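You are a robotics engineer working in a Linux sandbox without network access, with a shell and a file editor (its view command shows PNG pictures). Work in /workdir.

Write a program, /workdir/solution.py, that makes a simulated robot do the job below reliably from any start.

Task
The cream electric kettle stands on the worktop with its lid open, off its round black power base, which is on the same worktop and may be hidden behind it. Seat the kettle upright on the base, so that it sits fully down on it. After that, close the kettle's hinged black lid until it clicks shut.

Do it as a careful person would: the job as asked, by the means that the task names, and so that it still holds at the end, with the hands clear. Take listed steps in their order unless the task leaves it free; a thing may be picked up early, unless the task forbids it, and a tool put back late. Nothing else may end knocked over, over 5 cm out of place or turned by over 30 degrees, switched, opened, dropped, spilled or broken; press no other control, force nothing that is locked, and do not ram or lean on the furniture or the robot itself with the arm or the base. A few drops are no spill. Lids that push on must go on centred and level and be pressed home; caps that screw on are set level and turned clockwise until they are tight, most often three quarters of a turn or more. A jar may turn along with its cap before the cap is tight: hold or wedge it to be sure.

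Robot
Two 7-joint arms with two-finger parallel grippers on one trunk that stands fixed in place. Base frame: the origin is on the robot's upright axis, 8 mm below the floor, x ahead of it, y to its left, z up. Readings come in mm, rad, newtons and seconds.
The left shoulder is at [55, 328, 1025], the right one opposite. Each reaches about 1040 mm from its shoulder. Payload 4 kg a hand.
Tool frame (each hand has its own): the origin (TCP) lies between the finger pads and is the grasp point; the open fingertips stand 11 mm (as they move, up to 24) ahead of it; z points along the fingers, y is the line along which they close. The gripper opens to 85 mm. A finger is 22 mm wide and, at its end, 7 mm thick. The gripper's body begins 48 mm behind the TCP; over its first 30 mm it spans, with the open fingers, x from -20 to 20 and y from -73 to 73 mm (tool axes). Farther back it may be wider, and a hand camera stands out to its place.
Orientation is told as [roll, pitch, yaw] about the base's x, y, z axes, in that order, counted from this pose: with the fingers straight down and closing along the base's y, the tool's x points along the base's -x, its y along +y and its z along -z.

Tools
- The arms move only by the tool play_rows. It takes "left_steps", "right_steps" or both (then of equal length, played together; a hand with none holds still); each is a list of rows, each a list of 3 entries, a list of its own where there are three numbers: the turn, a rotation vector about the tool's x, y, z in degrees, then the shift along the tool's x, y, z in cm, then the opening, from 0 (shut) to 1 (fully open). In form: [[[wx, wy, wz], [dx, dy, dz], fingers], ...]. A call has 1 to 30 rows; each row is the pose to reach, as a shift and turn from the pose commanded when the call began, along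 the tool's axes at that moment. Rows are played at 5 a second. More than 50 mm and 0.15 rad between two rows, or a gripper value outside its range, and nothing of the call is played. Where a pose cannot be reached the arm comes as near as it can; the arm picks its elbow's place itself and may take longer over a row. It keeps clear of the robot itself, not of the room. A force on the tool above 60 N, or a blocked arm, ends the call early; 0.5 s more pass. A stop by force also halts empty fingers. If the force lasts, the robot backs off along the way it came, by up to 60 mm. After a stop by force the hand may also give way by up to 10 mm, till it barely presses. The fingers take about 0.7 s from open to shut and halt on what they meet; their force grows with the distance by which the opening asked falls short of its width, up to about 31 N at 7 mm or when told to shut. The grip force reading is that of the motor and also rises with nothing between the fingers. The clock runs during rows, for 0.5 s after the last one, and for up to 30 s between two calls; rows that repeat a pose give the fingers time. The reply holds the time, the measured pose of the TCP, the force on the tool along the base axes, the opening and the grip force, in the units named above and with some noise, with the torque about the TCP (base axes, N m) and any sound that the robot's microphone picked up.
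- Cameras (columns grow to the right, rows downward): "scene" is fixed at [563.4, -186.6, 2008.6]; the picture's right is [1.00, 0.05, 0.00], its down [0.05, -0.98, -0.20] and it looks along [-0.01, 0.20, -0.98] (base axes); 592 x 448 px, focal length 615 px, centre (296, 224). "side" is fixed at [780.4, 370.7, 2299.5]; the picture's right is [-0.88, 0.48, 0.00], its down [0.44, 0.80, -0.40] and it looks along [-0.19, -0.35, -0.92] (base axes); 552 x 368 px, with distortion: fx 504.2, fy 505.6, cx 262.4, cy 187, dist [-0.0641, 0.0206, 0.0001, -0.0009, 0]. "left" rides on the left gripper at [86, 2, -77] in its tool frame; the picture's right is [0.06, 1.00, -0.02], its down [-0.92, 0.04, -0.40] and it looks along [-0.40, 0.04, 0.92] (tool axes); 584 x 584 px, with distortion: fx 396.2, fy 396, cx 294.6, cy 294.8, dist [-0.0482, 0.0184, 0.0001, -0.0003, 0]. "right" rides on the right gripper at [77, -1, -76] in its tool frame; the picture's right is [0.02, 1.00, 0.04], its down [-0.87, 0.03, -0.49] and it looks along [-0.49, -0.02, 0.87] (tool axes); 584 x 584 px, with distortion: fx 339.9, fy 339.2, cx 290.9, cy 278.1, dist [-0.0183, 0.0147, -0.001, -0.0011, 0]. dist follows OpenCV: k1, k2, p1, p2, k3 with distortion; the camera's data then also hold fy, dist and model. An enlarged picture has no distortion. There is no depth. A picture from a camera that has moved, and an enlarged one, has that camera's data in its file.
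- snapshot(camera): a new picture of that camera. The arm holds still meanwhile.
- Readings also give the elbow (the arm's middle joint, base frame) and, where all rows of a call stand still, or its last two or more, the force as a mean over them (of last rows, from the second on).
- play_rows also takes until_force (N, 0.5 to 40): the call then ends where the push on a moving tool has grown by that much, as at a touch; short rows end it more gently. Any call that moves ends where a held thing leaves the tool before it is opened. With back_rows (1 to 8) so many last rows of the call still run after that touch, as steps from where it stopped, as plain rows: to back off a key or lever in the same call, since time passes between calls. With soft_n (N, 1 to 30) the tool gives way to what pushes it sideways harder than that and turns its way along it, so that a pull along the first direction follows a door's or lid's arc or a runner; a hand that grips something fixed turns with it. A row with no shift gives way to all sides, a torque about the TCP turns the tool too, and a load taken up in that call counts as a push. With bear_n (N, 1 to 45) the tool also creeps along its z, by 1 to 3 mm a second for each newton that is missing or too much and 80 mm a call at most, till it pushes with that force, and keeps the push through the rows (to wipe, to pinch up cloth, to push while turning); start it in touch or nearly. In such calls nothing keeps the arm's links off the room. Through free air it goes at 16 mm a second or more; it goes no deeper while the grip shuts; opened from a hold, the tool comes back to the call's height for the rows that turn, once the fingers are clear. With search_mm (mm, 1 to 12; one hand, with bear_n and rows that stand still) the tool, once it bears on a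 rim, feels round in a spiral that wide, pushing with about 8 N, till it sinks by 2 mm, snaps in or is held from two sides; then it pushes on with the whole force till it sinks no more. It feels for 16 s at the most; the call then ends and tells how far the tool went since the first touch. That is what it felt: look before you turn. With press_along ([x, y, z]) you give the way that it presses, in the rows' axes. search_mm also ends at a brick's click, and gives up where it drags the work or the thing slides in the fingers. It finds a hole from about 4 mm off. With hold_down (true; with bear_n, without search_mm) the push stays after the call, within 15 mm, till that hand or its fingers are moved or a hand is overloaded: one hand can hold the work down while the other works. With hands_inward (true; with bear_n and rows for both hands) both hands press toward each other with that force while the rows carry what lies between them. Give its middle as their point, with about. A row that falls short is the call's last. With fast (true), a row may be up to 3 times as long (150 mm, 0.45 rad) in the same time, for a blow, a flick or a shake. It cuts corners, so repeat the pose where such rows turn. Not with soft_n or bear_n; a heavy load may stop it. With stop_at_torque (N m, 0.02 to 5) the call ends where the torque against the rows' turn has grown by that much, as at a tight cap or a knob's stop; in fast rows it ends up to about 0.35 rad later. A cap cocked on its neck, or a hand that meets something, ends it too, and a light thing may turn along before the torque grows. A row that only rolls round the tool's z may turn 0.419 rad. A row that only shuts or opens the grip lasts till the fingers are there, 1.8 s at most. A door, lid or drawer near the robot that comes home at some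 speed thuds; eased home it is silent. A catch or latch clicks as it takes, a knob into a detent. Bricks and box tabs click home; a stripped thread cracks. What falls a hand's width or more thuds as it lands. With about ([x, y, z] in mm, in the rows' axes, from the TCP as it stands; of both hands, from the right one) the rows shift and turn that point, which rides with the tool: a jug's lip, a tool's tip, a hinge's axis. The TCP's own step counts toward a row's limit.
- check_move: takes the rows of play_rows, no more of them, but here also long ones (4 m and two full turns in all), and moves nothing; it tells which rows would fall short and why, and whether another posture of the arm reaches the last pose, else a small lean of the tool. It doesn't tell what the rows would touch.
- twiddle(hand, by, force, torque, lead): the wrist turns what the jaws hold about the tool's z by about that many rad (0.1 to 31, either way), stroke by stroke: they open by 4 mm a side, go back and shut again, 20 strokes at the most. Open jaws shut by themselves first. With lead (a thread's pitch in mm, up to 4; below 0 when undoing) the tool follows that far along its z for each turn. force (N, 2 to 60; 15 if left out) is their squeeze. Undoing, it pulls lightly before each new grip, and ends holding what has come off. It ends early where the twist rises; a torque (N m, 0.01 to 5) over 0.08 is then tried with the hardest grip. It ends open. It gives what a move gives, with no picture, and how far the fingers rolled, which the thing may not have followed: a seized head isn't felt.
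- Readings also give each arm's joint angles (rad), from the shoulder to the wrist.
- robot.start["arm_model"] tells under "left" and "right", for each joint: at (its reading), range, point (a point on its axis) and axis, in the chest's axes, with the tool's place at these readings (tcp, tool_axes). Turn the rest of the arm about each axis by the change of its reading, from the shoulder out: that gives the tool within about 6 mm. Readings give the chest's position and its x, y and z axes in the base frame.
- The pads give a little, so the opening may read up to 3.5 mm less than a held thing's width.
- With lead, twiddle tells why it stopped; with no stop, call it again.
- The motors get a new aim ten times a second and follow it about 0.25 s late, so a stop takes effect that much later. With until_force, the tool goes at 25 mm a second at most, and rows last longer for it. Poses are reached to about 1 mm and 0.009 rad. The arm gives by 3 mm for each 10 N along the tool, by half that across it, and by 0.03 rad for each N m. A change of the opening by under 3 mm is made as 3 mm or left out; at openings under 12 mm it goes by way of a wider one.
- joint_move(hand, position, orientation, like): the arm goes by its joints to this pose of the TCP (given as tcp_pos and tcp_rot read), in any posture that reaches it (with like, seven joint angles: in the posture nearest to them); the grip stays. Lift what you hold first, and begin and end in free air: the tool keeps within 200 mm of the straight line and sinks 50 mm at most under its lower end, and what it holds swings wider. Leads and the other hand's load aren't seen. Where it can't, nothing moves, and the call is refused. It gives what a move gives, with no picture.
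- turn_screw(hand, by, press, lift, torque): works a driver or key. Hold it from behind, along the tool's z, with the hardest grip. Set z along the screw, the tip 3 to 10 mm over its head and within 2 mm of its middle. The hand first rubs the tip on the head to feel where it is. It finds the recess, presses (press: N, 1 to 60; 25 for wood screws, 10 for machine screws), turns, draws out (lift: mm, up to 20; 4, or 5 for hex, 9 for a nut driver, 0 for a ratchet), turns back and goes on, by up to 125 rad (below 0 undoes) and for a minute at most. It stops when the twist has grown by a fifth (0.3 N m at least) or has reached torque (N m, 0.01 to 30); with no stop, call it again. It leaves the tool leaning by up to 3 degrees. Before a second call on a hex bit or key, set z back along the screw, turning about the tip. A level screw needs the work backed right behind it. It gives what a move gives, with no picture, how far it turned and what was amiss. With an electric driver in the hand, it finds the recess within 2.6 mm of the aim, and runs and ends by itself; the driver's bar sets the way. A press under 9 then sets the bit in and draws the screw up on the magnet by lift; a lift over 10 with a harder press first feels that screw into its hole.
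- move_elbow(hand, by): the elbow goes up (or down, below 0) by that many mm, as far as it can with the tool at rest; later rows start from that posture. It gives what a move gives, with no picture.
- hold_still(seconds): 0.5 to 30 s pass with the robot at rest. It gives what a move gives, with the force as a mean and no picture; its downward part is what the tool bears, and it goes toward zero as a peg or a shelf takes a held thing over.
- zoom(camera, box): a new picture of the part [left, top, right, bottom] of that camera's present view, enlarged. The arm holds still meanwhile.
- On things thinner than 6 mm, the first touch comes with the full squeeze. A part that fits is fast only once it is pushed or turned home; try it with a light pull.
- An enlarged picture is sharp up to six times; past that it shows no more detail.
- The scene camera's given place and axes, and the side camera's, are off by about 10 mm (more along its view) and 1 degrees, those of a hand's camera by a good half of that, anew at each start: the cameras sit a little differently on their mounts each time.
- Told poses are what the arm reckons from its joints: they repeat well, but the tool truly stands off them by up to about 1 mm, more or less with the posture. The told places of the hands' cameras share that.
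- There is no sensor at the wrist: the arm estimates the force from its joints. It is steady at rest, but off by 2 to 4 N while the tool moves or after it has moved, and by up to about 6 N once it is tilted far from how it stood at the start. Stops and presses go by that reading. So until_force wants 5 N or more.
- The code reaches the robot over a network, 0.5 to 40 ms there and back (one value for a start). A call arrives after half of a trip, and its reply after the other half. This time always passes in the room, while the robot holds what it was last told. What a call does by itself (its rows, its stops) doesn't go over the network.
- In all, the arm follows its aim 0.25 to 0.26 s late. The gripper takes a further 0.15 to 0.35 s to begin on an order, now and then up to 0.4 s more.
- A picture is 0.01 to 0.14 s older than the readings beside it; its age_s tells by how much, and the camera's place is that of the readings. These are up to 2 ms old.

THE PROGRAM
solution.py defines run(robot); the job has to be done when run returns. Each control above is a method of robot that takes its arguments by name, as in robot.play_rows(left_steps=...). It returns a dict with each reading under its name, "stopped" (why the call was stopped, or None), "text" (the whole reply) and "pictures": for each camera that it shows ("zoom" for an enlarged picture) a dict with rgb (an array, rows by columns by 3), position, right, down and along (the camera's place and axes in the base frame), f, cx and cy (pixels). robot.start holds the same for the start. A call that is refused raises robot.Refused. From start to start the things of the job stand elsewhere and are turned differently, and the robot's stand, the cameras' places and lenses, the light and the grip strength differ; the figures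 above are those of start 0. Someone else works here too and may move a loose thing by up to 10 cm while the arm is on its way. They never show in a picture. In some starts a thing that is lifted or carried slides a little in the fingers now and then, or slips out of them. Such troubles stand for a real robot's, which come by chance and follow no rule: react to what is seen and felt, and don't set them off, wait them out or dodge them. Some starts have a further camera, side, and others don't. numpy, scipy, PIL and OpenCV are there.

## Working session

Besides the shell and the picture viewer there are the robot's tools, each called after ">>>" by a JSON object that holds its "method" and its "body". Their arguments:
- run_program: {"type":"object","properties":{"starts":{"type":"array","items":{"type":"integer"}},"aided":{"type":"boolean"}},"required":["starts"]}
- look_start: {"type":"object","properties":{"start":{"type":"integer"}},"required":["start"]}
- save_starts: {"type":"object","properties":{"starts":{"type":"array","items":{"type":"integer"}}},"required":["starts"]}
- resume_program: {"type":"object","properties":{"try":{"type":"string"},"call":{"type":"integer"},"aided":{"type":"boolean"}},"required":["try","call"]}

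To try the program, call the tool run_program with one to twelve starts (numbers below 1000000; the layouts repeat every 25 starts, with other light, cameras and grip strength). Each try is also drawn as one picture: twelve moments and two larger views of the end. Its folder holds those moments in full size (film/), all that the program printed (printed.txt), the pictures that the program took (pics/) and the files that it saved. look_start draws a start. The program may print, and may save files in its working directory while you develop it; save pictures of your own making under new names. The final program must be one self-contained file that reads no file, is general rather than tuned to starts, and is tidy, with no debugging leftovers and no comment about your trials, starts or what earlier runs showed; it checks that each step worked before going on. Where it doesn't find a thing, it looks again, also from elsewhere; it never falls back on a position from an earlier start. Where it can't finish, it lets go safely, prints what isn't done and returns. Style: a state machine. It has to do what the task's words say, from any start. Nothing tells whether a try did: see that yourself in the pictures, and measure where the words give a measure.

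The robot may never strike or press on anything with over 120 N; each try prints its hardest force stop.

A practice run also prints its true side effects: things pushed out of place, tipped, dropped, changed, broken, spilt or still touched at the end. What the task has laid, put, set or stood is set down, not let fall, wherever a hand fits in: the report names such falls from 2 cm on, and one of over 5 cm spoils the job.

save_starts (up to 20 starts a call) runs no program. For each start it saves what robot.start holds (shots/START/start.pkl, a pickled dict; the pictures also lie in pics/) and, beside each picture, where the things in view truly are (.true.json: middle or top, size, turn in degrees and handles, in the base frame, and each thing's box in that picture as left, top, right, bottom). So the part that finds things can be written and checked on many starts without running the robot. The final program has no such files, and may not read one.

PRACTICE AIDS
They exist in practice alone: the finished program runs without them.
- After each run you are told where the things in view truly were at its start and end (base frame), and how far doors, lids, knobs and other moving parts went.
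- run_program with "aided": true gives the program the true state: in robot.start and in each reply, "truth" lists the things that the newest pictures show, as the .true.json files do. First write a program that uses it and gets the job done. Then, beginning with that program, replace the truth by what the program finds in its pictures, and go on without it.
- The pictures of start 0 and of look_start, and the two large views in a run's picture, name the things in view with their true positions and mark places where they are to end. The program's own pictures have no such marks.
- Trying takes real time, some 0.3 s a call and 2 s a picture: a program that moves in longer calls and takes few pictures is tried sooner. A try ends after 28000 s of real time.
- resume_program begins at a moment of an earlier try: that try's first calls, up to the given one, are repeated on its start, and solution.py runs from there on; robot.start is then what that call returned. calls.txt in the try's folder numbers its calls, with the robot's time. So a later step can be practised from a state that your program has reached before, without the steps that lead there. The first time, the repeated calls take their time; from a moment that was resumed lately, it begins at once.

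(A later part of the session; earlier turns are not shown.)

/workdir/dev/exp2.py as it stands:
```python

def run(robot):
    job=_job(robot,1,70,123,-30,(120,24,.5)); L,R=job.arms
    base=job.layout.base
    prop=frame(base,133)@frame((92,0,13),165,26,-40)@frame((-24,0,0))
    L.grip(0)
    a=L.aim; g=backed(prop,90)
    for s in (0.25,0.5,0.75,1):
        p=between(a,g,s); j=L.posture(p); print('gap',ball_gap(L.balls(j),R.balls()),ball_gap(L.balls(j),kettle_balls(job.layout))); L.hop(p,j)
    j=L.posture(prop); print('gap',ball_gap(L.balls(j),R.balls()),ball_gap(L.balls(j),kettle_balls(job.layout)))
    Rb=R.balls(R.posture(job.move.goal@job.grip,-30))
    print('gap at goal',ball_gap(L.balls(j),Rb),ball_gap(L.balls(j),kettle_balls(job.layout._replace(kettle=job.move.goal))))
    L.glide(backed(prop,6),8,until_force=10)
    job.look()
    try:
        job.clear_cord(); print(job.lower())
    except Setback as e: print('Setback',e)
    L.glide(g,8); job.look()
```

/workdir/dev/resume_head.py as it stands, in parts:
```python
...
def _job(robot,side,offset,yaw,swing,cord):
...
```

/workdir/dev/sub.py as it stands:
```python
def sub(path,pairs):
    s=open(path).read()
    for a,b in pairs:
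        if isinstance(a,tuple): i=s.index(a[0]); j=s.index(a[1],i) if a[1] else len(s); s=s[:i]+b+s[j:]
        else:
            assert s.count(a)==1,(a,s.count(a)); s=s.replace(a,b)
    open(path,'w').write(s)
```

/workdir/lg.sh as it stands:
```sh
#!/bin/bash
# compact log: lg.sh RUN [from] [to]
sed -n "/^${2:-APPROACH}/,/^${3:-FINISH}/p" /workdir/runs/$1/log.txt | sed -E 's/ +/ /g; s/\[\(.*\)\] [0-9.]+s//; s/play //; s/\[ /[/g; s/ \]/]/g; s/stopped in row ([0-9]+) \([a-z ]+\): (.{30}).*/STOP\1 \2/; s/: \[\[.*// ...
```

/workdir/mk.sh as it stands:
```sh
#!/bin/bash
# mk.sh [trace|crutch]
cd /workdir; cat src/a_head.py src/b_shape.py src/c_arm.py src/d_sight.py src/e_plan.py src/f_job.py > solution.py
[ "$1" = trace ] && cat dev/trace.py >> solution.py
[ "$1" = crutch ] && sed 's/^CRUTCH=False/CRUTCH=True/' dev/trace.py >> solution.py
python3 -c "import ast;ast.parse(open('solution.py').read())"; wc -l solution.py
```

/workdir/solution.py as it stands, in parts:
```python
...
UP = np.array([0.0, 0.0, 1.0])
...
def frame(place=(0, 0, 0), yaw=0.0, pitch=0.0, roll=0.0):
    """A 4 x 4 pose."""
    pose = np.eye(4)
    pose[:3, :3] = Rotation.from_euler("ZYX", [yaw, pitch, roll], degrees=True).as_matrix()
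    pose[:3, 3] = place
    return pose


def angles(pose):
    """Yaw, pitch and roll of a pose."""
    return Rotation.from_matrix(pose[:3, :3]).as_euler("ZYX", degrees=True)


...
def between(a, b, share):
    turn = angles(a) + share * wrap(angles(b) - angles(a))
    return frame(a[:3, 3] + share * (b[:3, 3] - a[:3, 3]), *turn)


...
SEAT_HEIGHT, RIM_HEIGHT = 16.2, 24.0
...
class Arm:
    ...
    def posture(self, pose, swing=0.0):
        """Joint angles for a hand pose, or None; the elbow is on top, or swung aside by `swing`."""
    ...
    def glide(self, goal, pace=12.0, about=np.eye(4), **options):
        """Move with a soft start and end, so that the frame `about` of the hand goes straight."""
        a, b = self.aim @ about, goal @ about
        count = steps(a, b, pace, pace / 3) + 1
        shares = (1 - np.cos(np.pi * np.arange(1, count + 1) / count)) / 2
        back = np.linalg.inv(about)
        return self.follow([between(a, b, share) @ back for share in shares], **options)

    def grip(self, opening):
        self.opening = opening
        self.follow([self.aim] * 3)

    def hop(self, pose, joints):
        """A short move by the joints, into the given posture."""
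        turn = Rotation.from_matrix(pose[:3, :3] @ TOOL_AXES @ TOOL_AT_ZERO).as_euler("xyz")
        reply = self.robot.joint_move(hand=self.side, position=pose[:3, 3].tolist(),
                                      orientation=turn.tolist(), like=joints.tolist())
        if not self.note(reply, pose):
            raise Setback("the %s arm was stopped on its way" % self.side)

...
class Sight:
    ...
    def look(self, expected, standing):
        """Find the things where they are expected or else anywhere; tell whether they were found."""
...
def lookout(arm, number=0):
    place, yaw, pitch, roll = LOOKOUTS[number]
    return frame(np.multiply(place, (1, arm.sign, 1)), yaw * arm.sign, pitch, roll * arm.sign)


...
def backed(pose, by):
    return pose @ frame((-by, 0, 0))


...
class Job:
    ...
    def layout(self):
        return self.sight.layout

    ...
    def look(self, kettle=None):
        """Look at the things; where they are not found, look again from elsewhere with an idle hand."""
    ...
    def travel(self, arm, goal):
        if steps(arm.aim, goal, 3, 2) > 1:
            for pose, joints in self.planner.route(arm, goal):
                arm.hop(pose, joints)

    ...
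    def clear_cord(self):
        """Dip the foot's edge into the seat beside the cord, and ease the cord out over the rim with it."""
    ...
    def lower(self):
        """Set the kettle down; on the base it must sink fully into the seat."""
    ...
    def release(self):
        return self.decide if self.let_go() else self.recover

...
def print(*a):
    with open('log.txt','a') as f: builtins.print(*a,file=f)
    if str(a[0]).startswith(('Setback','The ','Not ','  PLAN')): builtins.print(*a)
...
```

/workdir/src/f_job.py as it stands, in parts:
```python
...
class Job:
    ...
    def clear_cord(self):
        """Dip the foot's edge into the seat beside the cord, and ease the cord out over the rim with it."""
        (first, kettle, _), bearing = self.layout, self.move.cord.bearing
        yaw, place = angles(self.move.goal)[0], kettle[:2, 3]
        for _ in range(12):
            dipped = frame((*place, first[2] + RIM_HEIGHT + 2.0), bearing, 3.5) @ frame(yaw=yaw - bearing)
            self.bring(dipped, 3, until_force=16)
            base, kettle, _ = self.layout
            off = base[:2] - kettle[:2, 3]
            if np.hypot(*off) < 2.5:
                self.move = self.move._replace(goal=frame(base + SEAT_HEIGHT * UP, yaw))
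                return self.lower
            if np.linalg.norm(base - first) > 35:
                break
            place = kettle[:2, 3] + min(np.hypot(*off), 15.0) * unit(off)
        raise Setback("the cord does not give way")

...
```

```bash
cd /workdir && cat dev/state15.py dev/resume_head.py; W=230 ./lg.sh 025_start15 | tail -50; sed -n 80,110p src/d_sight.py; sed -n 320,345p src/d_sight.py
```

```text
_STATE= {'learnt': [905.045475297813, -2.406369046421737, 0.2951279596040396, 7.165040127607855, 0.2619474842984606, -0.038307403078846704, 1.0184789007551445, -1.38785802543302, -3.992889071473974, 4.519463168145059, 0.023261701009547584, -0.19637351417336457, -0.4649009107727328, -1.2213094540857214, -1.6091373713190986, -6.006388437094663, -0.7025296001162062, -0.0035629437865736333, 0.1627628957590749, 9.476419385310766, -0.4247397556586671, -4.338538364799128, 0.2533622541937164, 0.3588000710648187, 0.42974259135460885], 'doubt': [[0.1552722268842011, 0.029720917158921667, -0.028352693418922926, -0.06383222488549174, 0.0021356263894870275, -0.001208716913436972, 0.00036913965674642454, 0.11389863790151412, 0.01994561149332226, -0.0077036886053659225, 0.00019207423332524306, 0.003789156815129257, 0.000629263219743414, 0.01732884267750648, -0.04688815685975211, -0.0770422289565921, 0.003100067666809024, -0.0009316129504799442, 0.000540413214827407, -0.014119618074402627, -0.03777467415048913, -0.062289230400313055, 0.00026968603220176637, 3.6447213984452016e-05, -0.001558154341362394], [0.029720917158926205, 0.45683383045120296, -0.01716916426541762, 0.03394855133509211, -0.0017517884830844882, -0.018943509834432454, -8.115977604491462e-05, 0.03520614541810577, 0.0982321494236867, -0.07939623785461301, 0.010896875510172778, 0.0011399082235817423, 0.008380922491467093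, 0.24925238180398407, 0.019240906852439194, -0.040561128676547265, -0.00020158634048845155, -0.014021816835890386, 0.0006210794309872739, -0.20541118653389784, -0.0018605613231250306, -0.02613974845233922, 0.0004868445110431621, 0.0034176419892999457, -0.0112467889393667], [-0.028352693418915557, -0.01716916426542141, 0.41722206725100414, 0.03311294255040916, 0.017768126714579346, 0.0012053768729280788, -0.0018627559155348016, -0.07818564684752649, -0.04603250007201809, -0.06323310131958268, -0.00022753936507940265, 0.00848774370493797, -0.004344320941633737, -0.037746772334669665, 0.1893861164400243, 0.0631931233739201, 0.00985530190381612, 0.003114436573767393, -0.0008086985830208966, -0.005475102788329196, -0.17128171291713926, 0.05612168476383357, -0.0070967070341588865, -0.0004661534883474169, 0.0018978526556931784], [-0.06383222488549033, 0.03394855133510117, 0.03311294255041954, 0.2602662793507622, 0.0016347428722088405, -0.004715266361291493, 0.003138358879245405, -0.07113953556070032, 0.015411997604589887, 0.06398277869704619, -0.0004060294518303149, 0.0007028673828297844, -0.00020791851563072827, -0.0009415045992153201, -0.0008428555606557869, 0.1269611521947443, 0.001081779128145093, -0.0012615064808026283, 0.001937100464433998, -0.0037127379221269766, 0.0210463158082401, 0.05653052377538043, -0.003934864288870079, 0.001809505660114434, -0.00023988399828153408], [0.0021356263894873884, -0.0017517884830847042, 0.017768126714579967, 0.001634742872208381, 0.0013944410515409587, 9.11039458971661e-05, -0.0004185701773968125, -0.0005757003934925509, 0.003094736657966765, 0.003929490683209844, 2.5039217228520337e-05, 0.0006367688706462421, -0.00045335072452845117, -0.0006403323073411067, 0.0026850630732617215, 0.005906475701057774, 0.0008221154498942423, 0.0002518834421355114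, -0.0002850186332874859, 0.0017236723660184537, -0.0066262132909665995, -0.0008999731326499518, -0.0006718933823631963, -8.401435475945654e-05, 3.67509520397328e-05], [-0.001208716913437237, -0.018943509834433506, 0.0012053768729290062, -0.004715266361290963, 9.110394589721724e-05, 0.001581699611961367, 0.00015205161824113605, -0.0030364549206081033, 0.005455046701571044, -0.0034852903993171404, -0.0009829306578960958, -0.0001942166589052907, -0.000684449204136979, -0.005059385584207349, 0.0013219414028945932, -0.0008319548389863461, 1.3174958654297705e-05, 0.001278293241348709, 0.0001386097547368456, 0.0030121892818747247, 0.000581110194119423, 0.0008552120565409034, 2.2053360578206108e-05, -0.0004765952572000037, 0.00095495734983577], [0.0003691396567465319, -8.115977604551962e-05, -0.0018627559155354513, 0.00313835887924563, -0.0004185701773968169, 0.00015205161824115038, 0.0024282192258772983, 0.0006448235069805459, 0.002685334277489321, 0.0015629093162954845, -0.001389722973553406, -6.092400936659256e-05, 0.0005122833346051225, -0.004687010785615217, -0.00022131214425557446, 0.0017052356412068938, 3.065947128357529e-05, 0.00025860284288301157, 0.0016098574299882574, -0.013146708444887268, 0.001744973286304632, 0.0018288333792821083, 7.950073253907707e-05, 0.0008629055446373573, 0.000855394224815873], [0.11389863790151303, 0.03520614541810076, -0.07818564684753544, -0.07113953556069955, -0.0005757003934927986, -0.0030364549206077247, 0.0006448235069806183, 0.4493137589577216, 0.02174373735647721, -0.03823634498869275, 0.002562985707388093, -0.03224738055469175, 0.0021167056111772663, 0.00803906808440832, -0.11206719353390886, -0.19147047316120072, -0.0016921713573157156, -0.0019639336226311387, 0.0005261421852235063, -0.012144034242222225, -0.09791330814308592, -0.03529204170009954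, -0.0007989331465995877, 0.001232550287599068, -0.002254965554629044], [0.019945611493322635, 0.09823214942367438, -0.04603250007199557, 0.015411997604590416, 0.0030947366579680458, 0.005455046701571771, 0.0026853342774891876, 0.02174373735647333, 0.3249909434038602, 0.01132374792588745, 0.017213974254179188, -0.003431543613746731, -0.005032529615418841, 0.15993580338456972, -0.04476112829491841, 0.03245304229946344, 0.0026889396827197666, 0.005060030137970811, 0.0024086415220529182, -0.11957430415120716, 0.06866220163799484, -0.043839473892938206, -0.0022830499730634997, -0.0025970829255132317, 0.0037577302033269745], [-0.007703688605363561, -0.07939623785460305, -0.06323310131958426, 0.06398277869704824, 0.003929490683209879, -0.003485290399317791, 0.0015629093162946802, -0.0382363449886954, 0.011323747925887527, 0.4795522194123556, 0.005668048989548978, -0.011222939187639181, -0.002289626000095922, -0.09354801380173537, -0.10623000117002522, 0.17374605968859788, 0.00366939133331017, -0.002879042883363462, 0.0029378461072837193, 0.07089626649067582, 0.1279470023507074, -0.05442970926326763, -0.0027729464831781395, 0.005236985496401956, -0.0003320344856013983], [0.0001920742333253692, 0.010896875510173931, -0.00022753936507963112, -0.00040602945183081075, 2.503921722848437e-05, -0.0009829306578961062, -0.0013897229735533995, 0.002562985707388384, 0.01721397425417956, 0.005668048989547865, 0.012090800462265116, 0.000143664671162694, -0.0006828866871202219, 0.012515799000766662, 0.0013811381720744429, -9.446320784219924e-05, 9.344929311711468e-05, -0.0012512249768962744, -0.001984608334595164, 0.008884850379320828, -0.0027644362142628886, -0.0012103917215855165, -0.00010659150829045332, -0.000486799616427459, -0.0014734112642155594], [0.003789156815129503, 0.001139908223582168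, 0.008487743704938246, 0.0007028673828294441, 0.0006367688706462258, -0.00019421665890533493, -6.092400936659627e-05, -0.03224738055469153, -0.0034315436137474266, -0.011222939187639601, 0.00014366467116271094, 0.009473995350711422, -0.0002663123595938508, 0.0012187724621258813, 0.007698597259599654, 0.006382207107915736, 0.0010554356143216569, -0.00021773974183379364, -0.00021218291836515668, 0.0014529989454198195, -0.004859214144120546, 0.0018637921721144427, -0.0004502025696156364, 4.601046619359273e-06, -0.0003540876775956511], [0.0006292632197435152, 0.008380922491467583, -0.004344320941635017, -0.0002079185156308659, -0.00045335072452849106, -0.0006844492041369585, 0.0005122833346051247, 0.002116705611177448, -0.00503252961541789, -0.0022896260000958993, -0.0006828866871202301, -0.0002663123595938807, 0.007199300555523835, 0.00253379908303872, 0.0006214837837887636, 0.0014389096362353775, -0.0002573185297476369, -0.0010405435717247419, 0.0012689360880749731, -0.0090735467368412, 0.011460228591444677, -0.0035411876026125552, 0.0007147006647038473, 0.0007343238064431117, -0.00028222374569125154], [0.01732884267750936, 0.24925238180398107, -0.037746772334650104, -0.0009415045992202796, -0.0006403323073402384, -0.005059385584206449, -0.004687010785615001, 0.008039068084408983, 0.15993580338457547, -0.09354801380174638, 0.012515799000765826, 0.0012187724621260452, 0.002533799083037867, 0.8079041616867312, -0.010888185396285723, 0.010930181233864017, 0.0011802835329813696, -0.044755455309050125, -0.0335852153979275, -0.1247684546233516, 0.03208913550908879, -0.0320332886817256, 0.00043751715243974204, -0.0033891743426097466, -0.008511691300206192], [-0.04688815685974249, 0.01924090685243581, 0.18938611644002515, -0.0008428555606648796, 0.0026850630732613854, 0.001321941402894138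, -0.0002213121442548905, -0.11206719353389745, -0.044761128294932666, -0.10623000117002676, 0.001381138172074145, 0.007698597259599603, 0.0006214837837894613, -0.010888185396302258, 0.7876437987388764, 0.02635991761306337, 0.048931194876937145, 0.0044805836054683315, 0.00014142777146656675, -0.026695554660955283, -0.07257879545945678, 0.0619654246256482, 8.18160426257177e-05, -0.0017321746141801386, -0.00024097331188806852], [-0.07704222895658956, -0.040561128676537134, 0.06319312337393308, 0.12696115219474338, 0.00590647570105825, -0.0008319548389871664, 0.0017052356412064222, -0.19147047316120155, 0.03245304229945738, 0.17374605968859444, -9.446320784119841e-05, 0.006382207107916438, 0.0014389096362355447, 0.010930181233869908, 0.026359917613077592, 0.6042451871604243, 0.011402743045417134, -0.007231943606999398, 0.0010066653865991582, 0.02280106026994316, 0.09840346771669078, 0.017807323656430372, -0.005064412083617426, 0.002813180717319051, 0.0007707817710185624], [0.003100067666809764, -0.00020158634048865145, 0.009855301903816737, 0.0010817791281444535, 0.0008221154498942469, 1.3174958654244147e-05, 3.06594712835824e-05, -0.0016921713573150405, 0.0026889396827183953, 0.0036693913333099713, 9.34492931171373e-05, 0.0010554356143216948, -0.0002573185297476074, 0.0011802835329803025, 0.048931194876937416, 0.011402743045416188, 0.004586759431522883, 0.00033829065843385734, -0.000679629205114757, 0.0004561782890565394, -0.004079962079631925, 5.890474270504346e-05, -0.0005013116229008046, -2.2877546908536425e-05, -7.979588036868894e-05], [-0.0009316129504796072, -0.014021816835891618, 0.0031144365737680135, -0.0012615064808022334, 0.00025188344213555083, 0.0012782932413487082, 0.0002586028428830095, -0.0019639336226313715, 0.00506003013796996, -0.002879042883362628, -0.0012512249768962768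, -0.00021773974183375601, -0.0010405435717247456, -0.04475545530905134, 0.004480583605468435, -0.007231943606998602, 0.0003382906584338928, 0.004666828933769614, 0.0009181111588734517, 0.0029931238655640565, -0.002699924499586268, 0.0016060528250123633, -0.00018916779172250864, -0.00047491965580611636, 0.001106302262291303], [0.0005404132148272792, 0.0006210794309867332, -0.0008086985830219621, 0.0019371004644342911, -0.00028501863328749704, 0.00013860975473686384, 0.0016098574299882639, 0.0005261421852232564, 0.002408641522053441, 0.0029378461072848846, -0.001984608334595161, -0.000212182918365162, 0.0012689360880749777, -0.033585215397927304, 0.0001414277714653218, 0.001006665386599951, -0.0006796292051147914, 0.0009181111588734334, 0.007226100786995916, -0.01633224709323125, 0.004944913716486386, 0.000680575486891775, 0.00033392713287645477, 0.0010352889984820166, 0.000882036946223231], [-0.014119618074407115, -0.20541118653388243, -0.005475102788330448, -0.0037127379221331366, 0.00172367236601765, 0.003012189281873952, -0.013146708444888359, -0.012144034242220868, -0.11957430415121695, 0.07089626649065711, 0.008884850379322035, 0.0014529989454193958, -0.009073546736840864, -0.12476845462334188, -0.026695554660946818, 0.022801060269929257, 0.0004561782890558371, 0.002993123865563182, -0.01633224709323207, 0.6318319966490253, 0.021317343355208643, 0.007709459313845938, -0.0006483234876102005, -0.028978405360762342, -0.005719088494200072], [-0.0377746741504882, -0.001860561323118595, -0.17128171291715147, 0.021046315808236418, -0.006626213290966663, 0.0005811101941199536, 0.0017449732863036305, -0.09791330814308377, 0.06866220163800985, 0.1279470023507038, -0.002764436214262366, -0.0048592141441207255, 0.011460228591444093, 0.032089135509105374, -0.07257879545945858, 0.09840346771669088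, -0.004079962079631573, -0.002699924499585944, 0.004944913716485114, 0.02131734335521866, 0.6493695188780559, -0.189215053891039, 0.03146980781231423, -0.00012897866702184368, 0.002135776838499316], [-0.06228923040031666, -0.026139748452332013, 0.05612168476383945, 0.056530523775385984, -0.0008999731326499432, 0.0008552120565402526, 0.0018288333792827677, -0.03529204170010106, -0.04383947389294153, -0.054429709263266055, -0.0012103917215856056, 0.0018637921721143887, -0.0035411876026121406, -0.03203328868172734, 0.06196542462565308, 0.017807323656433005, 5.8904742705193926e-05, 0.0016060528250119663, 0.0006805754868924228, 0.007709459313833969, -0.18921505389103863, 0.3642700651519226, -0.013285277013553263, 0.0009203454987898934, -0.0026502047955686797], [0.00026968603220188866, 0.0004868445110431706, -0.007096707034160672, -0.003934864288870474, -0.0006718933823632503, 2.205336057825794e-05, 7.950073253905004e-05, -0.0007989331465991636, -0.0022830499730625343, -0.0027729464831781417, -0.0001065915082904607, -0.00045020256961568955, 0.0007147006647038403, 0.00043751715244033396, 8.181604262467015e-05, -0.005064412083617716, -0.0005013116229008517, -0.00018916779172247427, 0.0003339271328764407, -0.0006483234876103858, 0.031469807812314725, -0.013285277013553394, 0.002388396320627632, 1.4580811443948566e-05, 0.0003006402965710797], [3.644721398497096e-05, 0.0034176419892998863, -0.0004661534883485903, 0.0018095056601149077, -8.401435475947101e-05, -0.00047659525720001754, 0.0008629055446373971, 0.0012325502875990683, -0.0025970829255126822, 0.005236985496403231, -0.0004867996164274702, 4.601046619361264e-06, 0.0007343238064431378, -0.0033891743426097197, -0.0017321746141813173, 0.0028131807173198222, -2.2877546908550665e-05, -0.00047491965580613566, 0.0010352889984820445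, -0.0289784053607619, -0.00012897866702025774, 0.0009203454987889489, 1.4580811443984523e-05, 0.0022317215621712474, 0.0005206785485439313], [-0.001558154341362393, -0.011246788939367893, 0.0018978526556931894, -0.00023988399828119467, 3.6750952039760224e-05, 0.0009549573498357797, 0.0008553942248158644, -0.002254965554629132, 0.003757730203326546, -0.0003320344856003272, -0.001473411264215553, -0.00035408767759563384, -0.0002822237456912558, -0.008511691300207114, -0.00024097331188828867, 0.0007707817710193614, -7.979588036865363e-05, 0.0011063022622913106, 0.0008820369462232211, -0.0057190884941987884, 0.0021357768384998154, -0.002650204795568788, 0.0003006402965710755, 0.0005206785485439187, 0.0021896751096006943]], 'layout': [[897.268612987697, -45.50475404589391, 905.045475297813], [[-0.536912052520128, -0.8436342260848088, 0.0025962351568411582, 928.7433743148366], [0.8436354135295987, -0.5369156626114393, -0.0009275135165731615, -102.03089277135813], [0.002176441467289112, 0.0016922827342475157, 0.9999961996336416, 941.02082367706], [0.0, 0.0, 0.0, 1.0]], 83.16844889914879], 'first': [[898.6693112025711, -50.523150292406285, 904.8316760411119], [[0.9744451607572912, -0.2246255298862907, 0.0, 654.795362000466], [0.2246255298862907, 0.9744451607572912, 0.0, -1.6318748715903841], [0.0, 0.0, 0.9999999999999999, 904.8316760411119], [0.0, 0.0, 0.0, 1.0]], 81.91794011366652]}

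def _prep(robot):
    pics={}
    for cam in ('scene','left','right','side'):
        try: pics[cam]=robot.snapshot(camera=cam)['pictures'][cam]
        except robot.Refused: pass
    robot.start['pictures']=pics
def _job(robot,side,offset,yaw,swing,cord):
    _prep(robot); job=Job(_Robot(robot)); s=job.sight; arm=job.arms[side]; arm.opening=0
    s.learnt,s.doubt=np.array(_STATE['learnt']),np.array(_STATE['doubt'])
    s.layout,s.first=[Layout(*map(np.array,_STATE[k])) for k in ('layout','first')]
    s.cord=Cord(*cord); job.untouched=False
    job.move=Move(30,arm,COCKED@hook(offset),frame(s.layout.base+SEAT_HEIGHT*UP,yaw),swing,True,s.cord)
    job.grip=np.linalg.inv(s.layout.kettle)@arm.aim
    return job
        return np.pad(clear[4:-4, 4:-4], 4)

    def edge_maps(self):
        """For each bearing and pixel, the greatest step in light near it, as an index of STEPS."""
        light = cv2.GaussianBlur(self.light, (0, 0), 1.0)
        slopes = [cv2.Sobel(light, cv2.CV_32F, *order, scale=0.5) for order in ((1, 0), (0, 1))]
        step, bearing = cv2.cartToPolar(*slopes)
        step = cv2.convertScaleAbs(step, alpha=1 / STEPS[1])
        width = 2 * int(np.clip(round(4 * self.scale), 1, 8)) + 1
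        disc = cv2.getStructuringElement(cv2.MORPH_ELLIPSE, (width, width))
        return np.array([cv2.blur(cv2.dilate(step * (np.cos(bearing - turn) > 0.92), disc), (3, 3))
                         for turn in np.arange(BEARINGS, dtype=np.float32) * 2 * np.pi / BEARINGS])

    def streaks(self):
        """A mask of the pixels on or beside something as thin as a cord."""
        grey = np.uint8(np.minimum(250 * self.light, 255))
        fine, coarse = cv2.GaussianBlur(grey, (0, 0), 0.8 * self.scale), cv2.medianBlur(grey, int(12 * self.scale) | 1)
        return cv2.dilate(cv2.absdiff(fine, coarse), np.ones((int(4 * self.scale) + 1,) * 2)) > 5

    def outline(self, shapes, layout, owners, spacing):
        """Points where these things should show an edge, as far as they do not hide each other."""
        corners = shapes.placed(layout)
        pixels, depth = self.project(corners)
        ends, shares = [np.empty((0, 2), int)], [np.empty(0)]
        for piece in np.flatnonzero(np.isin(shapes.owner, owners) & (shapes.shade != VAGUE)):
            own = np.flatnonzero(shapes.piece == piece)
            if depth[own].min() > 20:
                hull = own[cv2.convexHull(np.float32(pixels[own]), returnPoints=False).ravel()]
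                sides = np.column_stack([hull, np.roll(hull, -1)])
                lengths = np.linalg.norm(pixels[sides[:, 1]] - pixels[hull], axis=1) * depth[hull] / self.focal
                run = np.append(0, np.cumsum(lengths))
            if self.settle(views, guess, standing, shifts):
                return True
            self.correct(views, self.learnt)
        return False

    def likeliest_cord(self, views):
        """The line across the seat on which these views agree best that a cord lies there."""
        self.correct(views, self.learnt)
        base, bearings, distances = self.layout.base, np.arange(0, 360, 4), np.arange(0, 67, 3)
        chords = np.stack(np.meshgrid(distances, np.arange(-64, 65, 8), np.arange(22, 47, 5), indexing="ij"), -1)
        points = np.array([apply(frame(base, bearing), chords) for bearing in bearings])
        shown, streaked = 1.0, 0.0
        for view in views:
            eye, cells = view.pose[:3, 3], view.cells(view.project(points)[0])
            behind = eye + (points - eye) * (base[2] + SEAT_HEIGHT - eye[2]) / (points - eye)[..., 2:]
            clear = (view.clear & view.past(kettle_balls(self.layout)))[cells]
            clear = clear * (np.linalg.norm((behind - base)[..., :2], axis=-1) < 70)
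            shown, streaked = shown + clear, streaked + clear * view.streaks()[cells]
        inside = np.linalg.norm(chords[:, :, 0, :2], axis=-1) < 70
        plainness = np.sum((streaked / shown).max(axis=-1) * inside, axis=-1) / (inside.sum(axis=-1) + 6)
        turn, out = np.unravel_index(plainness.argmax(), plainness.shape)
        return Cord(bearings[turn], distances[out], plainness.max())
```

```bash
cd /workdir && grep -n "CLEAR_CORD" runs/021_start17/log.txt; awk '/CLEAR_CORD/{f=1} f' runs/021_start17/log.txt | cut -c1-220 | head -70
```

```text
43:CLEAR_CORD
CLEAR_CORD
    play left 185.6 [854.5, 134.3, 1108.0] F [2.0, -0.5, -8.3] w 25.5 31.9 [ 0.8  1.   0.6  1.2 -1.5 -0.8 -0.8]    
  look 14 True x1 [(144, 171), (203, 259), (212, 246)] 0.7s ERR base [-0.3 -0.2  0.1] ket [ 2.9 -5.   1.2] yaw -0.2 lean 3.2/3 lid 82.0/81.8 byaw 73.0 [906.  86.]
    play left 188.3 [845.6, 147.7, 1109.2] F [0.9, -0.1, -9.0] w 25.5 32.0 [ 0.9  1.   0.6  1.3 -1.5 -0.8 -0.9]    
  look 15 True x1 [(147, 189), (222, 268), (214, 245)] 0.6s ERR base [-0.3 -0.2  0.1] ket [ 3.4 -4.3  1.1] yaw 0.1 lean 3.6/4 lid 81.7/81.8 byaw 73.0 [906.  86.]
    play left 190.7 [837.8, 158.5, 1108.0] F [1.7, -2.5, -8.7] w 25.5 31.8 [ 0.9  1.   0.7  1.3 -1.5 -0.8 -1. ]    
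  look 16 True x1 [(156, 210), (250, 278), (218, 247)] 0.6s ERR base [-0.1  0.3  0.1] ket [ 3.4 -4.6  1.2] yaw -0.3 lean 3.7/4 lid 82.1/81.8 byaw 72.0 [905.  87.]
    play left 192.5 [835.8, 160.0, 1108.3] F [1.6, -1.2, -8.8] w 25.5 31.7 [ 0.9  1.   0.7  1.3 -1.5 -0.8 -0.9]    
  look 17 True x1 [(154, 208), (258, 282), (214, 248)] 0.6s ERR base [-0.5 -0.6  0.1] ket [ 4.1 -3.8  1.6] yaw 0.3 lean 3.7/4 lid 81.8/81.8 byaw 71.0 [903.  90.]
    play left 194.3 [834.1, 163.2, 1108.2] F [1.9, -2.3, -9.6] w 25.5 32.0 [ 0.9  1.   0.6  1.3 -1.5 -0.8 -0.9]    
  look 18 True x1 [(157, 208), (256, 286), (202, 248)] 0.6s ERR base [-0.4 -0.5  0.1] ket [ 4.  -3.6  1. ] yaw -0.2 lean 3.6/4 lid 81.8/81.8 byaw 70.0 [901.  92.]
    play left 196.1 [831.9, 165.0, 1108.5] F [2.2, -2.6, -9.4] w 25.5 32.1 [ 0.9  1.   0.6  1.3 -1.6 -0.8 -0.9]    
  look 19 True x1 [(157, 207), (262, 293), (195, 245)] 0.6s ERR base [-0.5 -0.6  0.1] ket [ 4.1 -3.8  0.8] yaw -0.3 lean 3.5/4 lid 81.8/81.8 byaw 69.0 [899.  94.]
    play left 197.9 [830.0, 165.6, 1108.2] F [2.3, -1.9, -8.5] w 25.5 31.5 [ 0.9  0.9  0.6  1.3 -1.6 -0.8 -0.8]    
  look 20 True x1 [(157, 208), (263, 292), (203, 241)] 0.6s ERR base [0.2 0.4 0.1] ket [ 4.9 -3.4  0.9] yaw -0.2 lean 3.8/4 lid 81.8/81.8 byaw 69.0 [897.  94.]
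    play left 199.9 [828.9, 168.0, 1108.8] F [3.0, -1.4, -7.5] w 25.5 31.9 [ 0.8  0.9  0.6  1.2 -1.7 -0.8 -0.7]    
  look 21 True x1 [(166, 209), (257, 286), (198, 242)] 0.7s ERR base [-0.3 -0.1  0.1] ket [ 5.4 -3.2  2. ] yaw -0.2 lean 4.0/4 lid 81.8/81.9 byaw 69.0 [897.  95.]
    play left 201.8 [828.2, 167.2, 1109.9] F [2.3, 0.0, -6.6] w 25.5 32.2 [ 0.8  0.9  0.6  1.2 -1.7 -0.9 -0.6]    
  look 22 True x1 [(156, 205), (255, 280), (215, 241)] 0.6s ERR base [ 0.  -0.5  0. ] ket [ 3.  -3.8  1.5] yaw -0.2 lean 3.6/4 lid 81.7/81.9 byaw 69.0 [894.  97.]
    play left 203.6 [826.4, 168.9, 1108.4] F [2.6, -0.5, -7.1] w 25.5 31.8 [ 0.8  0.9  0.5  1.2 -1.7 -0.9 -0.6]    
  look 23 True x1 [(157, 206), (260, 280), (198, 245)] 0.6s ERR base [ 0.7 -0.1  0. ] ket [ 3.7 -4.   0.8] yaw 0.4 lean 3.2/3 lid 81.8/81.9 byaw 69.0 [891.  98.]
    play left 205.4 [823.2, 170.6, 1108.9] F [3.5, -0.8, -7.5] w 25.5 31.9 [ 0.8  0.9  0.5  1.2 -1.8 -0.9 -0.6]    
  look 24 True x1 [(163, 208), (269, 290), (198, 239)] 0.6s ERR base [0.  0.2 0.1] ket [ 4.6 -4.8  1.1] yaw 0.3 lean 4.0/4 lid 81.7/81.9 byaw 69.0 [891.  98.]
LOWER
    play left 207.6 [828.6, 162.6, 1104.9] F [2.9, -0.2, -3.9] w 25.5 31.0 [ 0.8  0.9  0.5  1.2 -1.8 -0.9 -0.5]    
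  look 25 True x1 [(161, 206), (257, 278), (213, 242)] 0.6s ERR base [-0.8  0.1  0.1] ket [ 1.3  0.5 -1.2] yaw 0.4 lean 0.6/1 lid 81.9/81.9 byaw 68.0 [889. 100.]
RELEASE
    play left 211.0 [828.6, 162.7, 1103.3] F [1.9, 0.0, 1.0] w 38.8 0.0 [ 0.8  0.9  0.5  1.2 -1.8 -0.9 -0.5]    
    play left 212.9 [827.2, 161.6, 1104.4] F [1.5, 0.5, 0.3] w 38.8 0.1 [ 0.9  0.9  0.7  1.4 -1.3 -0.7 -1. ]    
    play left 214.4 [828.3, 162.2, 1105.0] F [1.0, 0.0, 0.1] w 50.0 0.1 [ 0.9  0.9  0.7  1.4 -1.3 -0.7 -1. ]    
    play left 219.2 [735.0, 125.1, 1104.0] F [2.0, 1.4, -0.4] w 50.0 0.0 [ 1.1  0.8  0.7  1.7 -1.4 -0.9 -1. ]    
  look 26 True x1 [(197, 241), (523, 546), (246, 283)] 0.7s ERR base [-0.6  0.1  0.1] ket [-1.   0.5 -0.8] yaw 0.3 lean 0.2/0 lid 81.9/82.0 byaw 68.0 [889. 100.]
TIP_LID
    play left 225.8 [734.4, 125.1, 1103.8] F [1.0, -0.9, -0.1] w 0.0 18.9 [ 0.7  0.8  0.   1.6 -1.2 -1.2 -0.9]    
  look 27 True x1 [(178, 230), (554, 578), (267, 298)] 0.7s ERR base [-0.3 -0.1  0.1] ket [-0.9  0.3 -0.9] yaw 0.3 lean 0.2/0 lid 81.9/82.0 byaw 68.0 [889. 100.]
  look 28 True x1 [(181, 229), (479, 500), (258, 290)] 0.6s ERR base [-0.3 -0.4  0.1] ket [-0.9  0.  -0.8] yaw 0.3 lean 0.2/0 lid 81.9/82.0 byaw 68.0 [889. 100.]
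  look 29 True x1 [(187, 231), (447, 469), (249, 283)] 0.6s ERR base [-0.4 -0.4  0.1] ket [-0.8  0.1 -0.9] yaw 0.3 lean 0.2/0 lid 81.9/82.0 byaw 68.0 [889. 100.]
    play left 240.9 [862.6, 114.1, 1172.8] F [0.9, -1.1, 0.1] w 0.0 19.2 [ 0.5  0.7  0.   1.2 -1.4 -0.7  1.2]    
    play left 242.4 [847.9, 130.3, 1208.3] F [0.0, -0.8, -1.8] w 0.0 18.7 [ 0.5  0.6  0.   1.2 -1.5 -0.7  1.3]    
  look 30 True x1 [(153, 193), (386, 411), (114, 146)] 1.1s ERR base [-0.4 -0.4  0.2] ket [-0.8  0.  -1. ] yaw 0.3 lean 0.2/0 lid 3.0/2.9 byaw 68.0 [889. 100.]
PRESS_LID
    play left 244.7 [847.9, 130.3, 1207.8] F [0.2, -0.8, -1.7] w 0.0 18.9 [ 0.5  0.7  0.   1.2 -1.5 -0.7  1.3]    
  look 31 True x1 [(173, 211), (286, 302), (47, 58)] 1.1s ERR base [-0.6 -0.3  0.2] ket [-0.6 -0.  -1.2] yaw 0.3 lean 0.2/0 lid -0.7/2.9 byaw 68.0 [889. 100.]
    play left 250.3 [895.1, 86.1, 1166.1] F [0.2, 1.2, 5.9] w 0.0 21.9 [ 0.6  0.9  0.1  1.  -1.4 -0.8  1.2]    
    play left 253.2 [895.0, 86.3, 1165.8] F [3.7, 0.0, 10.1] w 0.0 22.2 [ 0.6  0.9  0.1  1.  -1.4 -0.8  1.2]    : [[1.0, 0.0, 0.0002], [0.0, 1.0, 0.0001], [-0.0002, -0.0001, 1.0]]
    play left 256.1 [895.2, 85.6, 1163.0] F [4.6, -0.7, 15.8] w 0.0 22.0 [ 0.6  0.9  0.1  1.  -1.4 -0.8  1.1]  click  heard: click
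    play left 257.7 [894.1, 87.0, 1186.2] F [1.3, 0.1, -2.2] w 0.0 18.6 [ 0.6  0.9  0.   1.  -1.5 -0.8  1.3]    
  look 32 True x1 [(171, 210), (259, 276), (67, 69)] 1.0s ERR base [-0.7 -0.3  0.2] ket [-0.7  0.1 -1.3] yaw 0.3 lean 0.2/0 lid -0.3/-0.0 byaw 68.0 [889. 100.]
FINISH
  look 33 True x1 [(272, 321), (625, 655), (185, 199)] 1.3s ERR base [-0.7 -0.2 -0.1] ket [-0.9  0.  -0.6] yaw 0.2 lean 0.2/0 lid -0.1/-0.0 byaw 158.0 [889. 100.]
The kettle is seated on its base.
The lid is shut.
```

```bash
cd /workdir && python3 - <<'E'
exec(open('dev/sub.py').read())
sub('src/f_job.py',[("            if np.hypot(*off) < 2.5:\n","            if np.hypot(*off) < 5.0:\n")])
E
./mk.sh trace; cat dev/state15.py dev/resume_head.py dev/exp2.py >> solution.py
```

```text
1337 solution.py
```

>>> {"method": "resume_program", "body": {"try": "021_start15", "call": 158, "aided": true}}

```text
start 15: the program ran to its end; ended at 302 s after 83 calls; force stops 0; side effects: kettle is still touched; picture: runs/034_start15/film.png
truly, at the start (base frame, mm): kettle middle [684.0, 9.0, 1003.0], turned 13.0 degrees; kettle base top [896.0, -47.0, 922.0], turned 179.0 degrees; kettle lid middle [705.0, 14.0, 1162.0], turned to 82.0 degrees (shut 0.0, open 82.0); towel warmer door middle [685.0, -426.0, 1104.0], turned to 0.0 degrees (shut 0.0, open 110.0); sponge middle [652.0, 196.0, 922.0]
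truly, at the end (base frame, mm): kettle middle [875.0, 14.0, 1024.0], turned 125.0 degrees; kettle base top [882.0, -8.0, 922.0], turned 156.0 degrees; kettle lid middle [855.0, 33.0, 1181.0], turned to 81.9 degrees (shut 0.0, open 82.0); kettle switch middle [942.0, 89.0, 950.0], turned to 0.0 degrees (shut 0.0, open 14.0); kettle base middle [882.0, -8.0, 917.0], turned 66.0 degrees; kettle base cord middle [943.0, 60.0, 964.0]; sponge middle [652.0, 196.0, 922.0]; soap dispenser middle [990.0, 220.0, 969.0], turned -67.0 degrees; soap dispenser pump middle [986.0, 229.0, 1053.0], slid to -0.0 (shut 0.0, open 12.0); kettle base plug middle [1108.0, 80.0, 1055.0], turned -94.0 degrees; towel warmer plug middle [1092.0, -170.0, 1055.0], turned -94.0 degrees; towel warmer cord middle [1035.0, -191.0, 934.0]
truly, parts that move: kettle lid turns from 0 (shut) to 82 (open) degrees: 82 at the start, 81.8 to 82 on the way, 81.9 at the end; towel warmer door turns from 0 (shut) to 110 (open) degrees: 0 at the start, 0 to 0 on the way, 0 at the end; kettle switch turns from 0 (shut) to 14 (open) degrees: 0 at the start, 0 to 0 on the way, 0 at the end; soap dispenser pump slides from 0 (shut) to 12 (open) mm: -0 at the start, -0 to -0 on the way, -0 at the end
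Setback the cord does not give way
```

```bash
cd /workdir && cut -c1-230 runs/034_start15/log.txt | sed 's/\[(.*)\] //' | tail -40
```

```text
    play left 259.9 [430.2, 270.2, 1289.9] F [1.2, 2.9, -2.1] w 0.0 26.6 [-0.7 -0.3  0.   1.9  1.9 -1.4 -1.5]    
gap 257.21953728258904 386.724584704631
gap 167.0770832608991 278.88593185680935
gap 101.94244449828946 181.3824143005509
gap 91.69091875625375 97.80314861054364
gap 78.0093827031246 52.26234600782537
gap at goal 30.44827310381227 1.2530155004207444
    play left 270.8 [822.0, 45.5, 931.6] F [1.2, 2.4, -1.7] w 0.0 27.0 [ 0.1  1.1  0.   1.1  1.7 -0.9 -1.9]    
  look 0 True x1 0.6s ERR base [0.8 1.1 0. ] ket [ 0.9 -0.4 -2.3] yaw -1.1 lean 0.6/1 lid 84.9/81.8 byaw 89.0 [896. -47.] off [ 32.2 -56.9  33.7]
CLEAR_CORD
    play right 273.0 [870.1, -20.3, 1103.8] F [1.3, 0.2, -8.0] w 27.6 32.7 [ 0.8  1.   0.7  1.4 -0.2 -0.7  1.3]    
  look 1 True x1 0.6s ERR base [0.6 0.9 0.1] ket [ 3.8 -5.1 -0.7] yaw -0.9 lean 2.9/4 lid 85.0/81.8 byaw 89.0 [896. -47.] off [ 32.3 -57.5  23.2]
    play right 275.5 [861.2, -6.0, 1105.4] F [2.4, -0.1, -8.1] w 27.6 33.1 [ 0.8  1.   0.7  1.4 -0.2 -0.7  1.3]    
  look 2 True x1 0.5s ERR base [0.6 0.7 0.1] ket [ 4.  -7.2  0.5] yaw -0.9 lean 3.8/5 lid 84.3/81.9 byaw 89.0 [896. -47.] off [ 24.9 -45.   26.4]
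    play right 278.0 [854.1, 6.4, 1106.0] F [1.6, -0.5, -8.8] w 26.8 32.8 [ 0.9  1.   0.7  1.4 -0.2 -0.7  1.3]    
  look 3 True x1 0.5s ERR base [0.6 0.3 0.1] ket [ 6.1 -7.7  1.4] yaw -0.2 lean 5.0/6 lid 83.9/81.9 byaw 87.0 [897. -45.] off [ 19.7 -36.4  29.3]
    play right 280.5 [850.3, 16.5, 1105.9] F [2.5, 0.5, -7.6] w 26.0 32.5 [ 0.9  1.   0.7  1.4 -0.2 -0.7  1.3]    
  look 4 True x1 0.6s ERR base [ 1.  -0.4  0.2] ket [ 6.5 -8.1  2.7] yaw -0.4 lean 5.7/6 lid 83.4/81.9 byaw 86.0 [897. -42.] off [ 16.7 -31.1  30.6]
    play right 283.0 [847.8, 23.4, 1105.3] F [3.8, -1.0, -9.3] w 26.0 32.6 [ 0.9  1.   0.7  1.4 -0.2 -0.6  1.3]    
  look 5 True x1 0.6s ERR base [1.1 0.4 0.2] ket [ 5.3 -6.5  1.4] yaw -0.4 lean 4.2/5 lid 83.4/81.9 byaw 84.0 [898. -40.] off [ 11.4 -22.3  27.2]
    play right 285.5 [844.6, 34.2, 1105.9] F [3.8, -2.7, -8.5] w 25.6 32.9 [ 0.9  1.   0.7  1.4 -0.2 -0.6  1.3]    
  look 6 True x1 0.5s ERR base [1.5 0.1 0.2] ket [ 5.5 -7.6  1.6] yaw -0.4 lean 4.6/5 lid 84.0/81.9 byaw 82.0 [899. -38.] off [  6.1 -15.2  28.4]
    play right 288.0 [841.8, 44.0, 1105.3] F [6.4, -5.2, -7.8] w 26.0 32.9 [ 0.9  1.   0.7  1.4 -0.2 -0.6  1.3]    
  look 7 True x1 0.5s ERR base [1.7 0.8 0.3] ket [ 4.9 -8.3  2.8] yaw -0.6 lean 4.8/6 lid 83.7/81.9 byaw 79.0 [899. -37.] off [ 3.8 -7.2 28.5]
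    play right 289.8 [841.7, 47.1, 1105.0] F [6.4, -5.6, -7.3] w 26.0 32.7 [ 0.9  1.   0.7  1.4 -0.3 -0.6  1.3]    
  look 8 True x1 0.5s ERR base [0.9 0.8 0.3] ket [ 5.3 -7.9  2.1] yaw -0.1 lean 4.4/5 lid 83.4/81.9 byaw 77.0 [899. -36.] off [ 5.5 -2.5 27.7]
    play right 291.7 [840.7, 51.6, 1106.0] F [4.2, -2.1, -8.0] w 25.6 32.9 [ 1.   1.   0.8  1.4 -0.3 -0.5  1.3]    
  look 9 True x1 0.5s ERR base [1.1 0.8 0.4] ket [ 4.8 -5.9  1.5] yaw -0.4 lean 3.3/4 lid 83.7/82.0 byaw 73.0 [896. -31.] off [ 6.7  0.5 26.1]
    play right 293.5 [837.5, 53.0, 1105.0] F [5.5, -4.0, -8.2] w 25.6 32.6 [ 1.   1.   0.8  1.4 -0.4 -0.5  1.4]    
  look 10 True x1 0.6s ERR base [1.2 1.1 0.4] ket [ 5.9 -5.9  2.4] yaw -0.5 lean 3.9/5 lid 84.1/82.0 byaw 73.0 [896. -31.] off [ 7.2  2.6 26.9]
    play right 295.4 [837.3, 54.9, 1104.8] F [5.2, -1.6, -7.8] w 25.6 33.1 [ 1.   1.   0.9  1.3 -0.5 -0.4  1.4]    
  look 11 True x1 0.6s ERR base [1.  1.3 0.5] ket [ 5.3 -6.6  1.5] yaw -0.8 lean 4.0/5 lid 84.0/82.0 byaw 73.0 [896. -31.] off [ 6.8  2.6 26. ]
    play right 297.3 [836.2, 54.9, 1104.8] F [6.6, -2.7, -6.4] w 25.6 32.8 [ 1.1  1.1  1.   1.3 -0.7 -0.3  1.4]    
  look 12 True x1 0.5s ERR base [0.9 1.4 0.6] ket [ 6.2 -6.   1.4] yaw -0.1 lean 4.1/5 lid 83.9/82.0 byaw 72.0 [896. -31.] off [ 6.4  2.8 25.8]
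Setback the cord does not give way
    play left 300.8 [786.6, 112.3, 968.3] F [0.8, 3.0, -1.6] w 0.0 26.5 [-0.   0.9  0.   1.2  1.7 -1.  -1.8]    
  look 13 True x2 7.0s ERR base [2.3 1.5 0.5] ket [ 4.2 -1.1  0.7] yaw 0.1 lean 2.1/2 lid 82.6/81.9 byaw 66.0 [882.  -8.] off [13.  -6.4 21.1]
```

View /workdir/runs/034_start15/film.png

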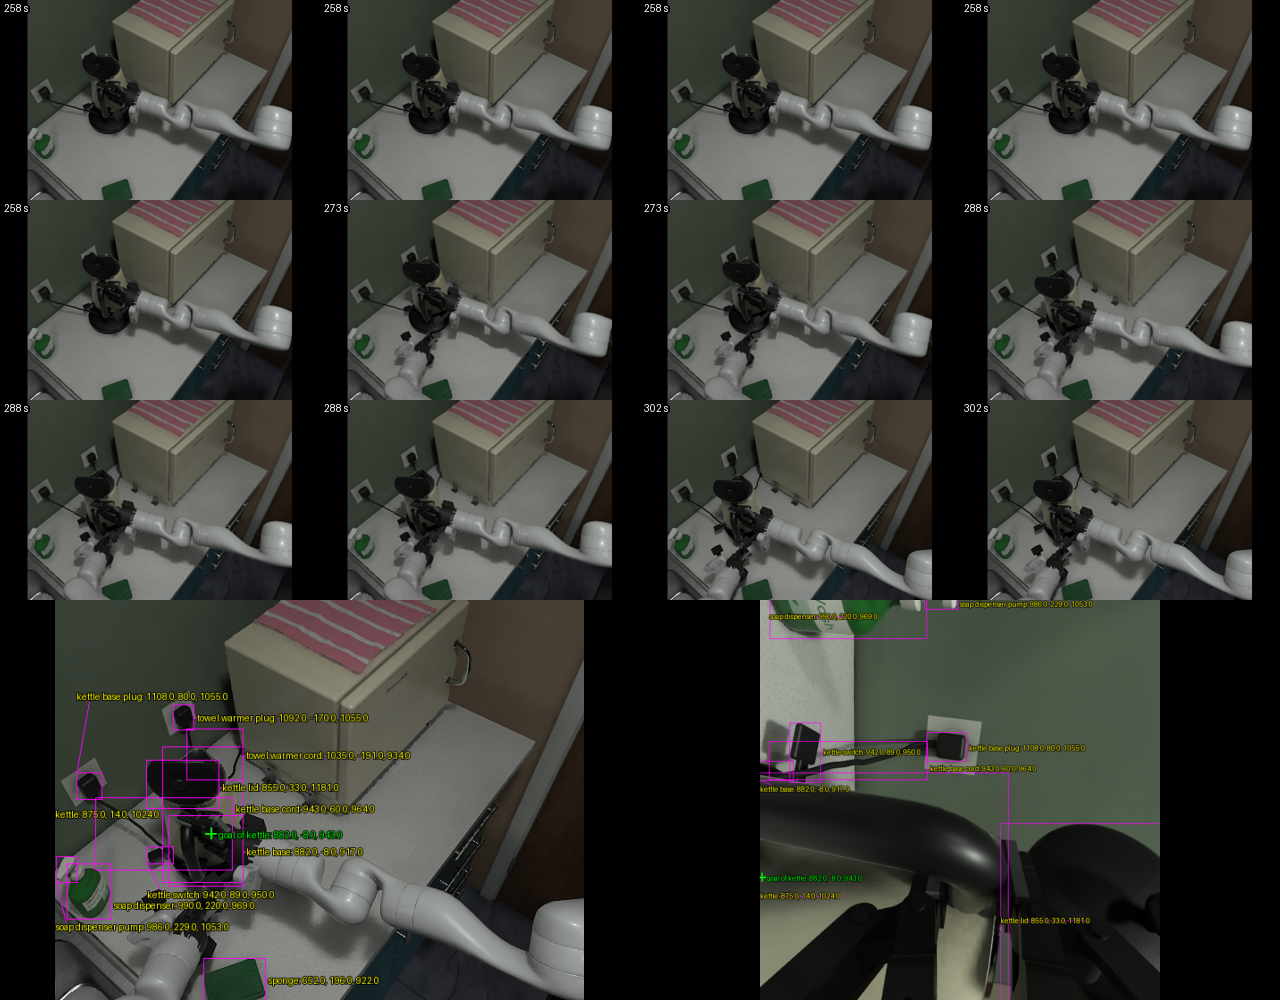

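```bash
cd /workdir && ./mk.sh trace; sed -i 's/if np.hypot(\*off) < 5.0:/if np.hypot(*off) < 8.5:/' solution.py; cat dev/state15.py dev/resume_head.py >> solution.py; cat > dev/exp7.py <<'E'

def run(robot):
    job=_job(robot,1,70,123,-30,(120,24,.5)); L,R=job.arms
    base=job.layout.base
    prop=frame(base,133)@frame((92,0,13),165,26,-40)@frame((-24,0,0))
    L.grip(0)
    a=L.aim; g=backed(prop,90)
    for s in (0.25,0.5,0.75,1):
        p=between(a,g,s); j=L.posture(p); L.hop(p,j)
    L.glide(backed(prop,3),8,until_force=10)
    job.look()
    try:
        job.clear_cord()
        for i in range(4):
            job.move=job.move._replace(goal=frame(job.layout.base+SEAT_HEIGHT*UP,angles(job.layout.kettle)[0])); job.misfits=0
            nxt=job.lower(); print('The next',nxt.__name__)
            if nxt.__name__=='release': break
    except Setback as e: print('Setback',e)
    L.glide(g,8); job.look()
    if nxt.__name__=='release':
        job.travel(L,lookout(L)); job.release(); print('The seated',job.seated)
E
cat dev/exp7.py >> solution.py
```

```text
1337 solution.py
```

>>> {"method": "resume_program", "body": {"try": "021_start15", "call": 158, "aided": true}}

```text
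start 15: the program ran to its end; ended at 299 s after 74 calls; force stops 0; side effects: kettle is still touched; picture: runs/035_start15/film.png
truly, at the start (base frame, mm): kettle middle [684.0, 9.0, 1003.0], turned 13.0 degrees; kettle base top [896.0, -47.0, 922.0], turned 179.0 degrees; kettle lid middle [705.0, 14.0, 1162.0], turned to 82.0 degrees (shut 0.0, open 82.0); towel warmer door middle [685.0, -426.0, 1104.0], turned to 0.0 degrees (shut 0.0, open 110.0); sponge middle [652.0, 196.0, 922.0]
truly, at the end (base frame, mm): kettle middle [881.0, -5.0, 1023.0], turned 128.0 degrees; kettle base top [895.0, -33.0, 922.0], turned 162.0 degrees; kettle lid middle [856.0, 11.0, 1180.0], turned to 81.9 degrees (shut 0.0, open 82.0); sponge middle [652.0, 196.0, 922.0]; kettle switch middle [948.0, 74.0, 952.0], turned to 0.0 degrees (shut 0.0, open 14.0); kettle base cord middle [943.0, 46.0, 965.0]; kettle base middle [895.0, -33.0, 917.0], turned 72.0 degrees; soap dispenser middle [990.0, 220.0, 969.0], turned -67.0 degrees; soap dispenser pump middle [986.0, 229.0, 1053.0], slid to -0.0 (shut 0.0, open 12.0); kettle base plug middle [1108.0, 80.0, 1056.0], turned -94.0 degrees; towel warmer plug middle [1092.0, -170.0, 1055.0], turned -94.0 degrees; towel warmer cord middle [1035.0, -191.0, 934.0]
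truly, parts that move: kettle lid turns from 0 (shut) to 82 (open) degrees: 82 at the start, 81.8 to 82 on the way, 81.9 at the end; towel warmer door turns from 0 (shut) to 110 (open) degrees: 0 at the start, 0 to 0 on the way, 0 at the end; kettle switch turns from 0 (shut) to 14 (open) degrees: 0 at the start, 0 to 0 on the way, 0 at the end; soap dispenser pump slides from 0 (shut) to 12 (open) mm: -0 at the start, -0 to -0 on the way, -0 at the end
The next carry
The next carry
The next carry
The next carry
```

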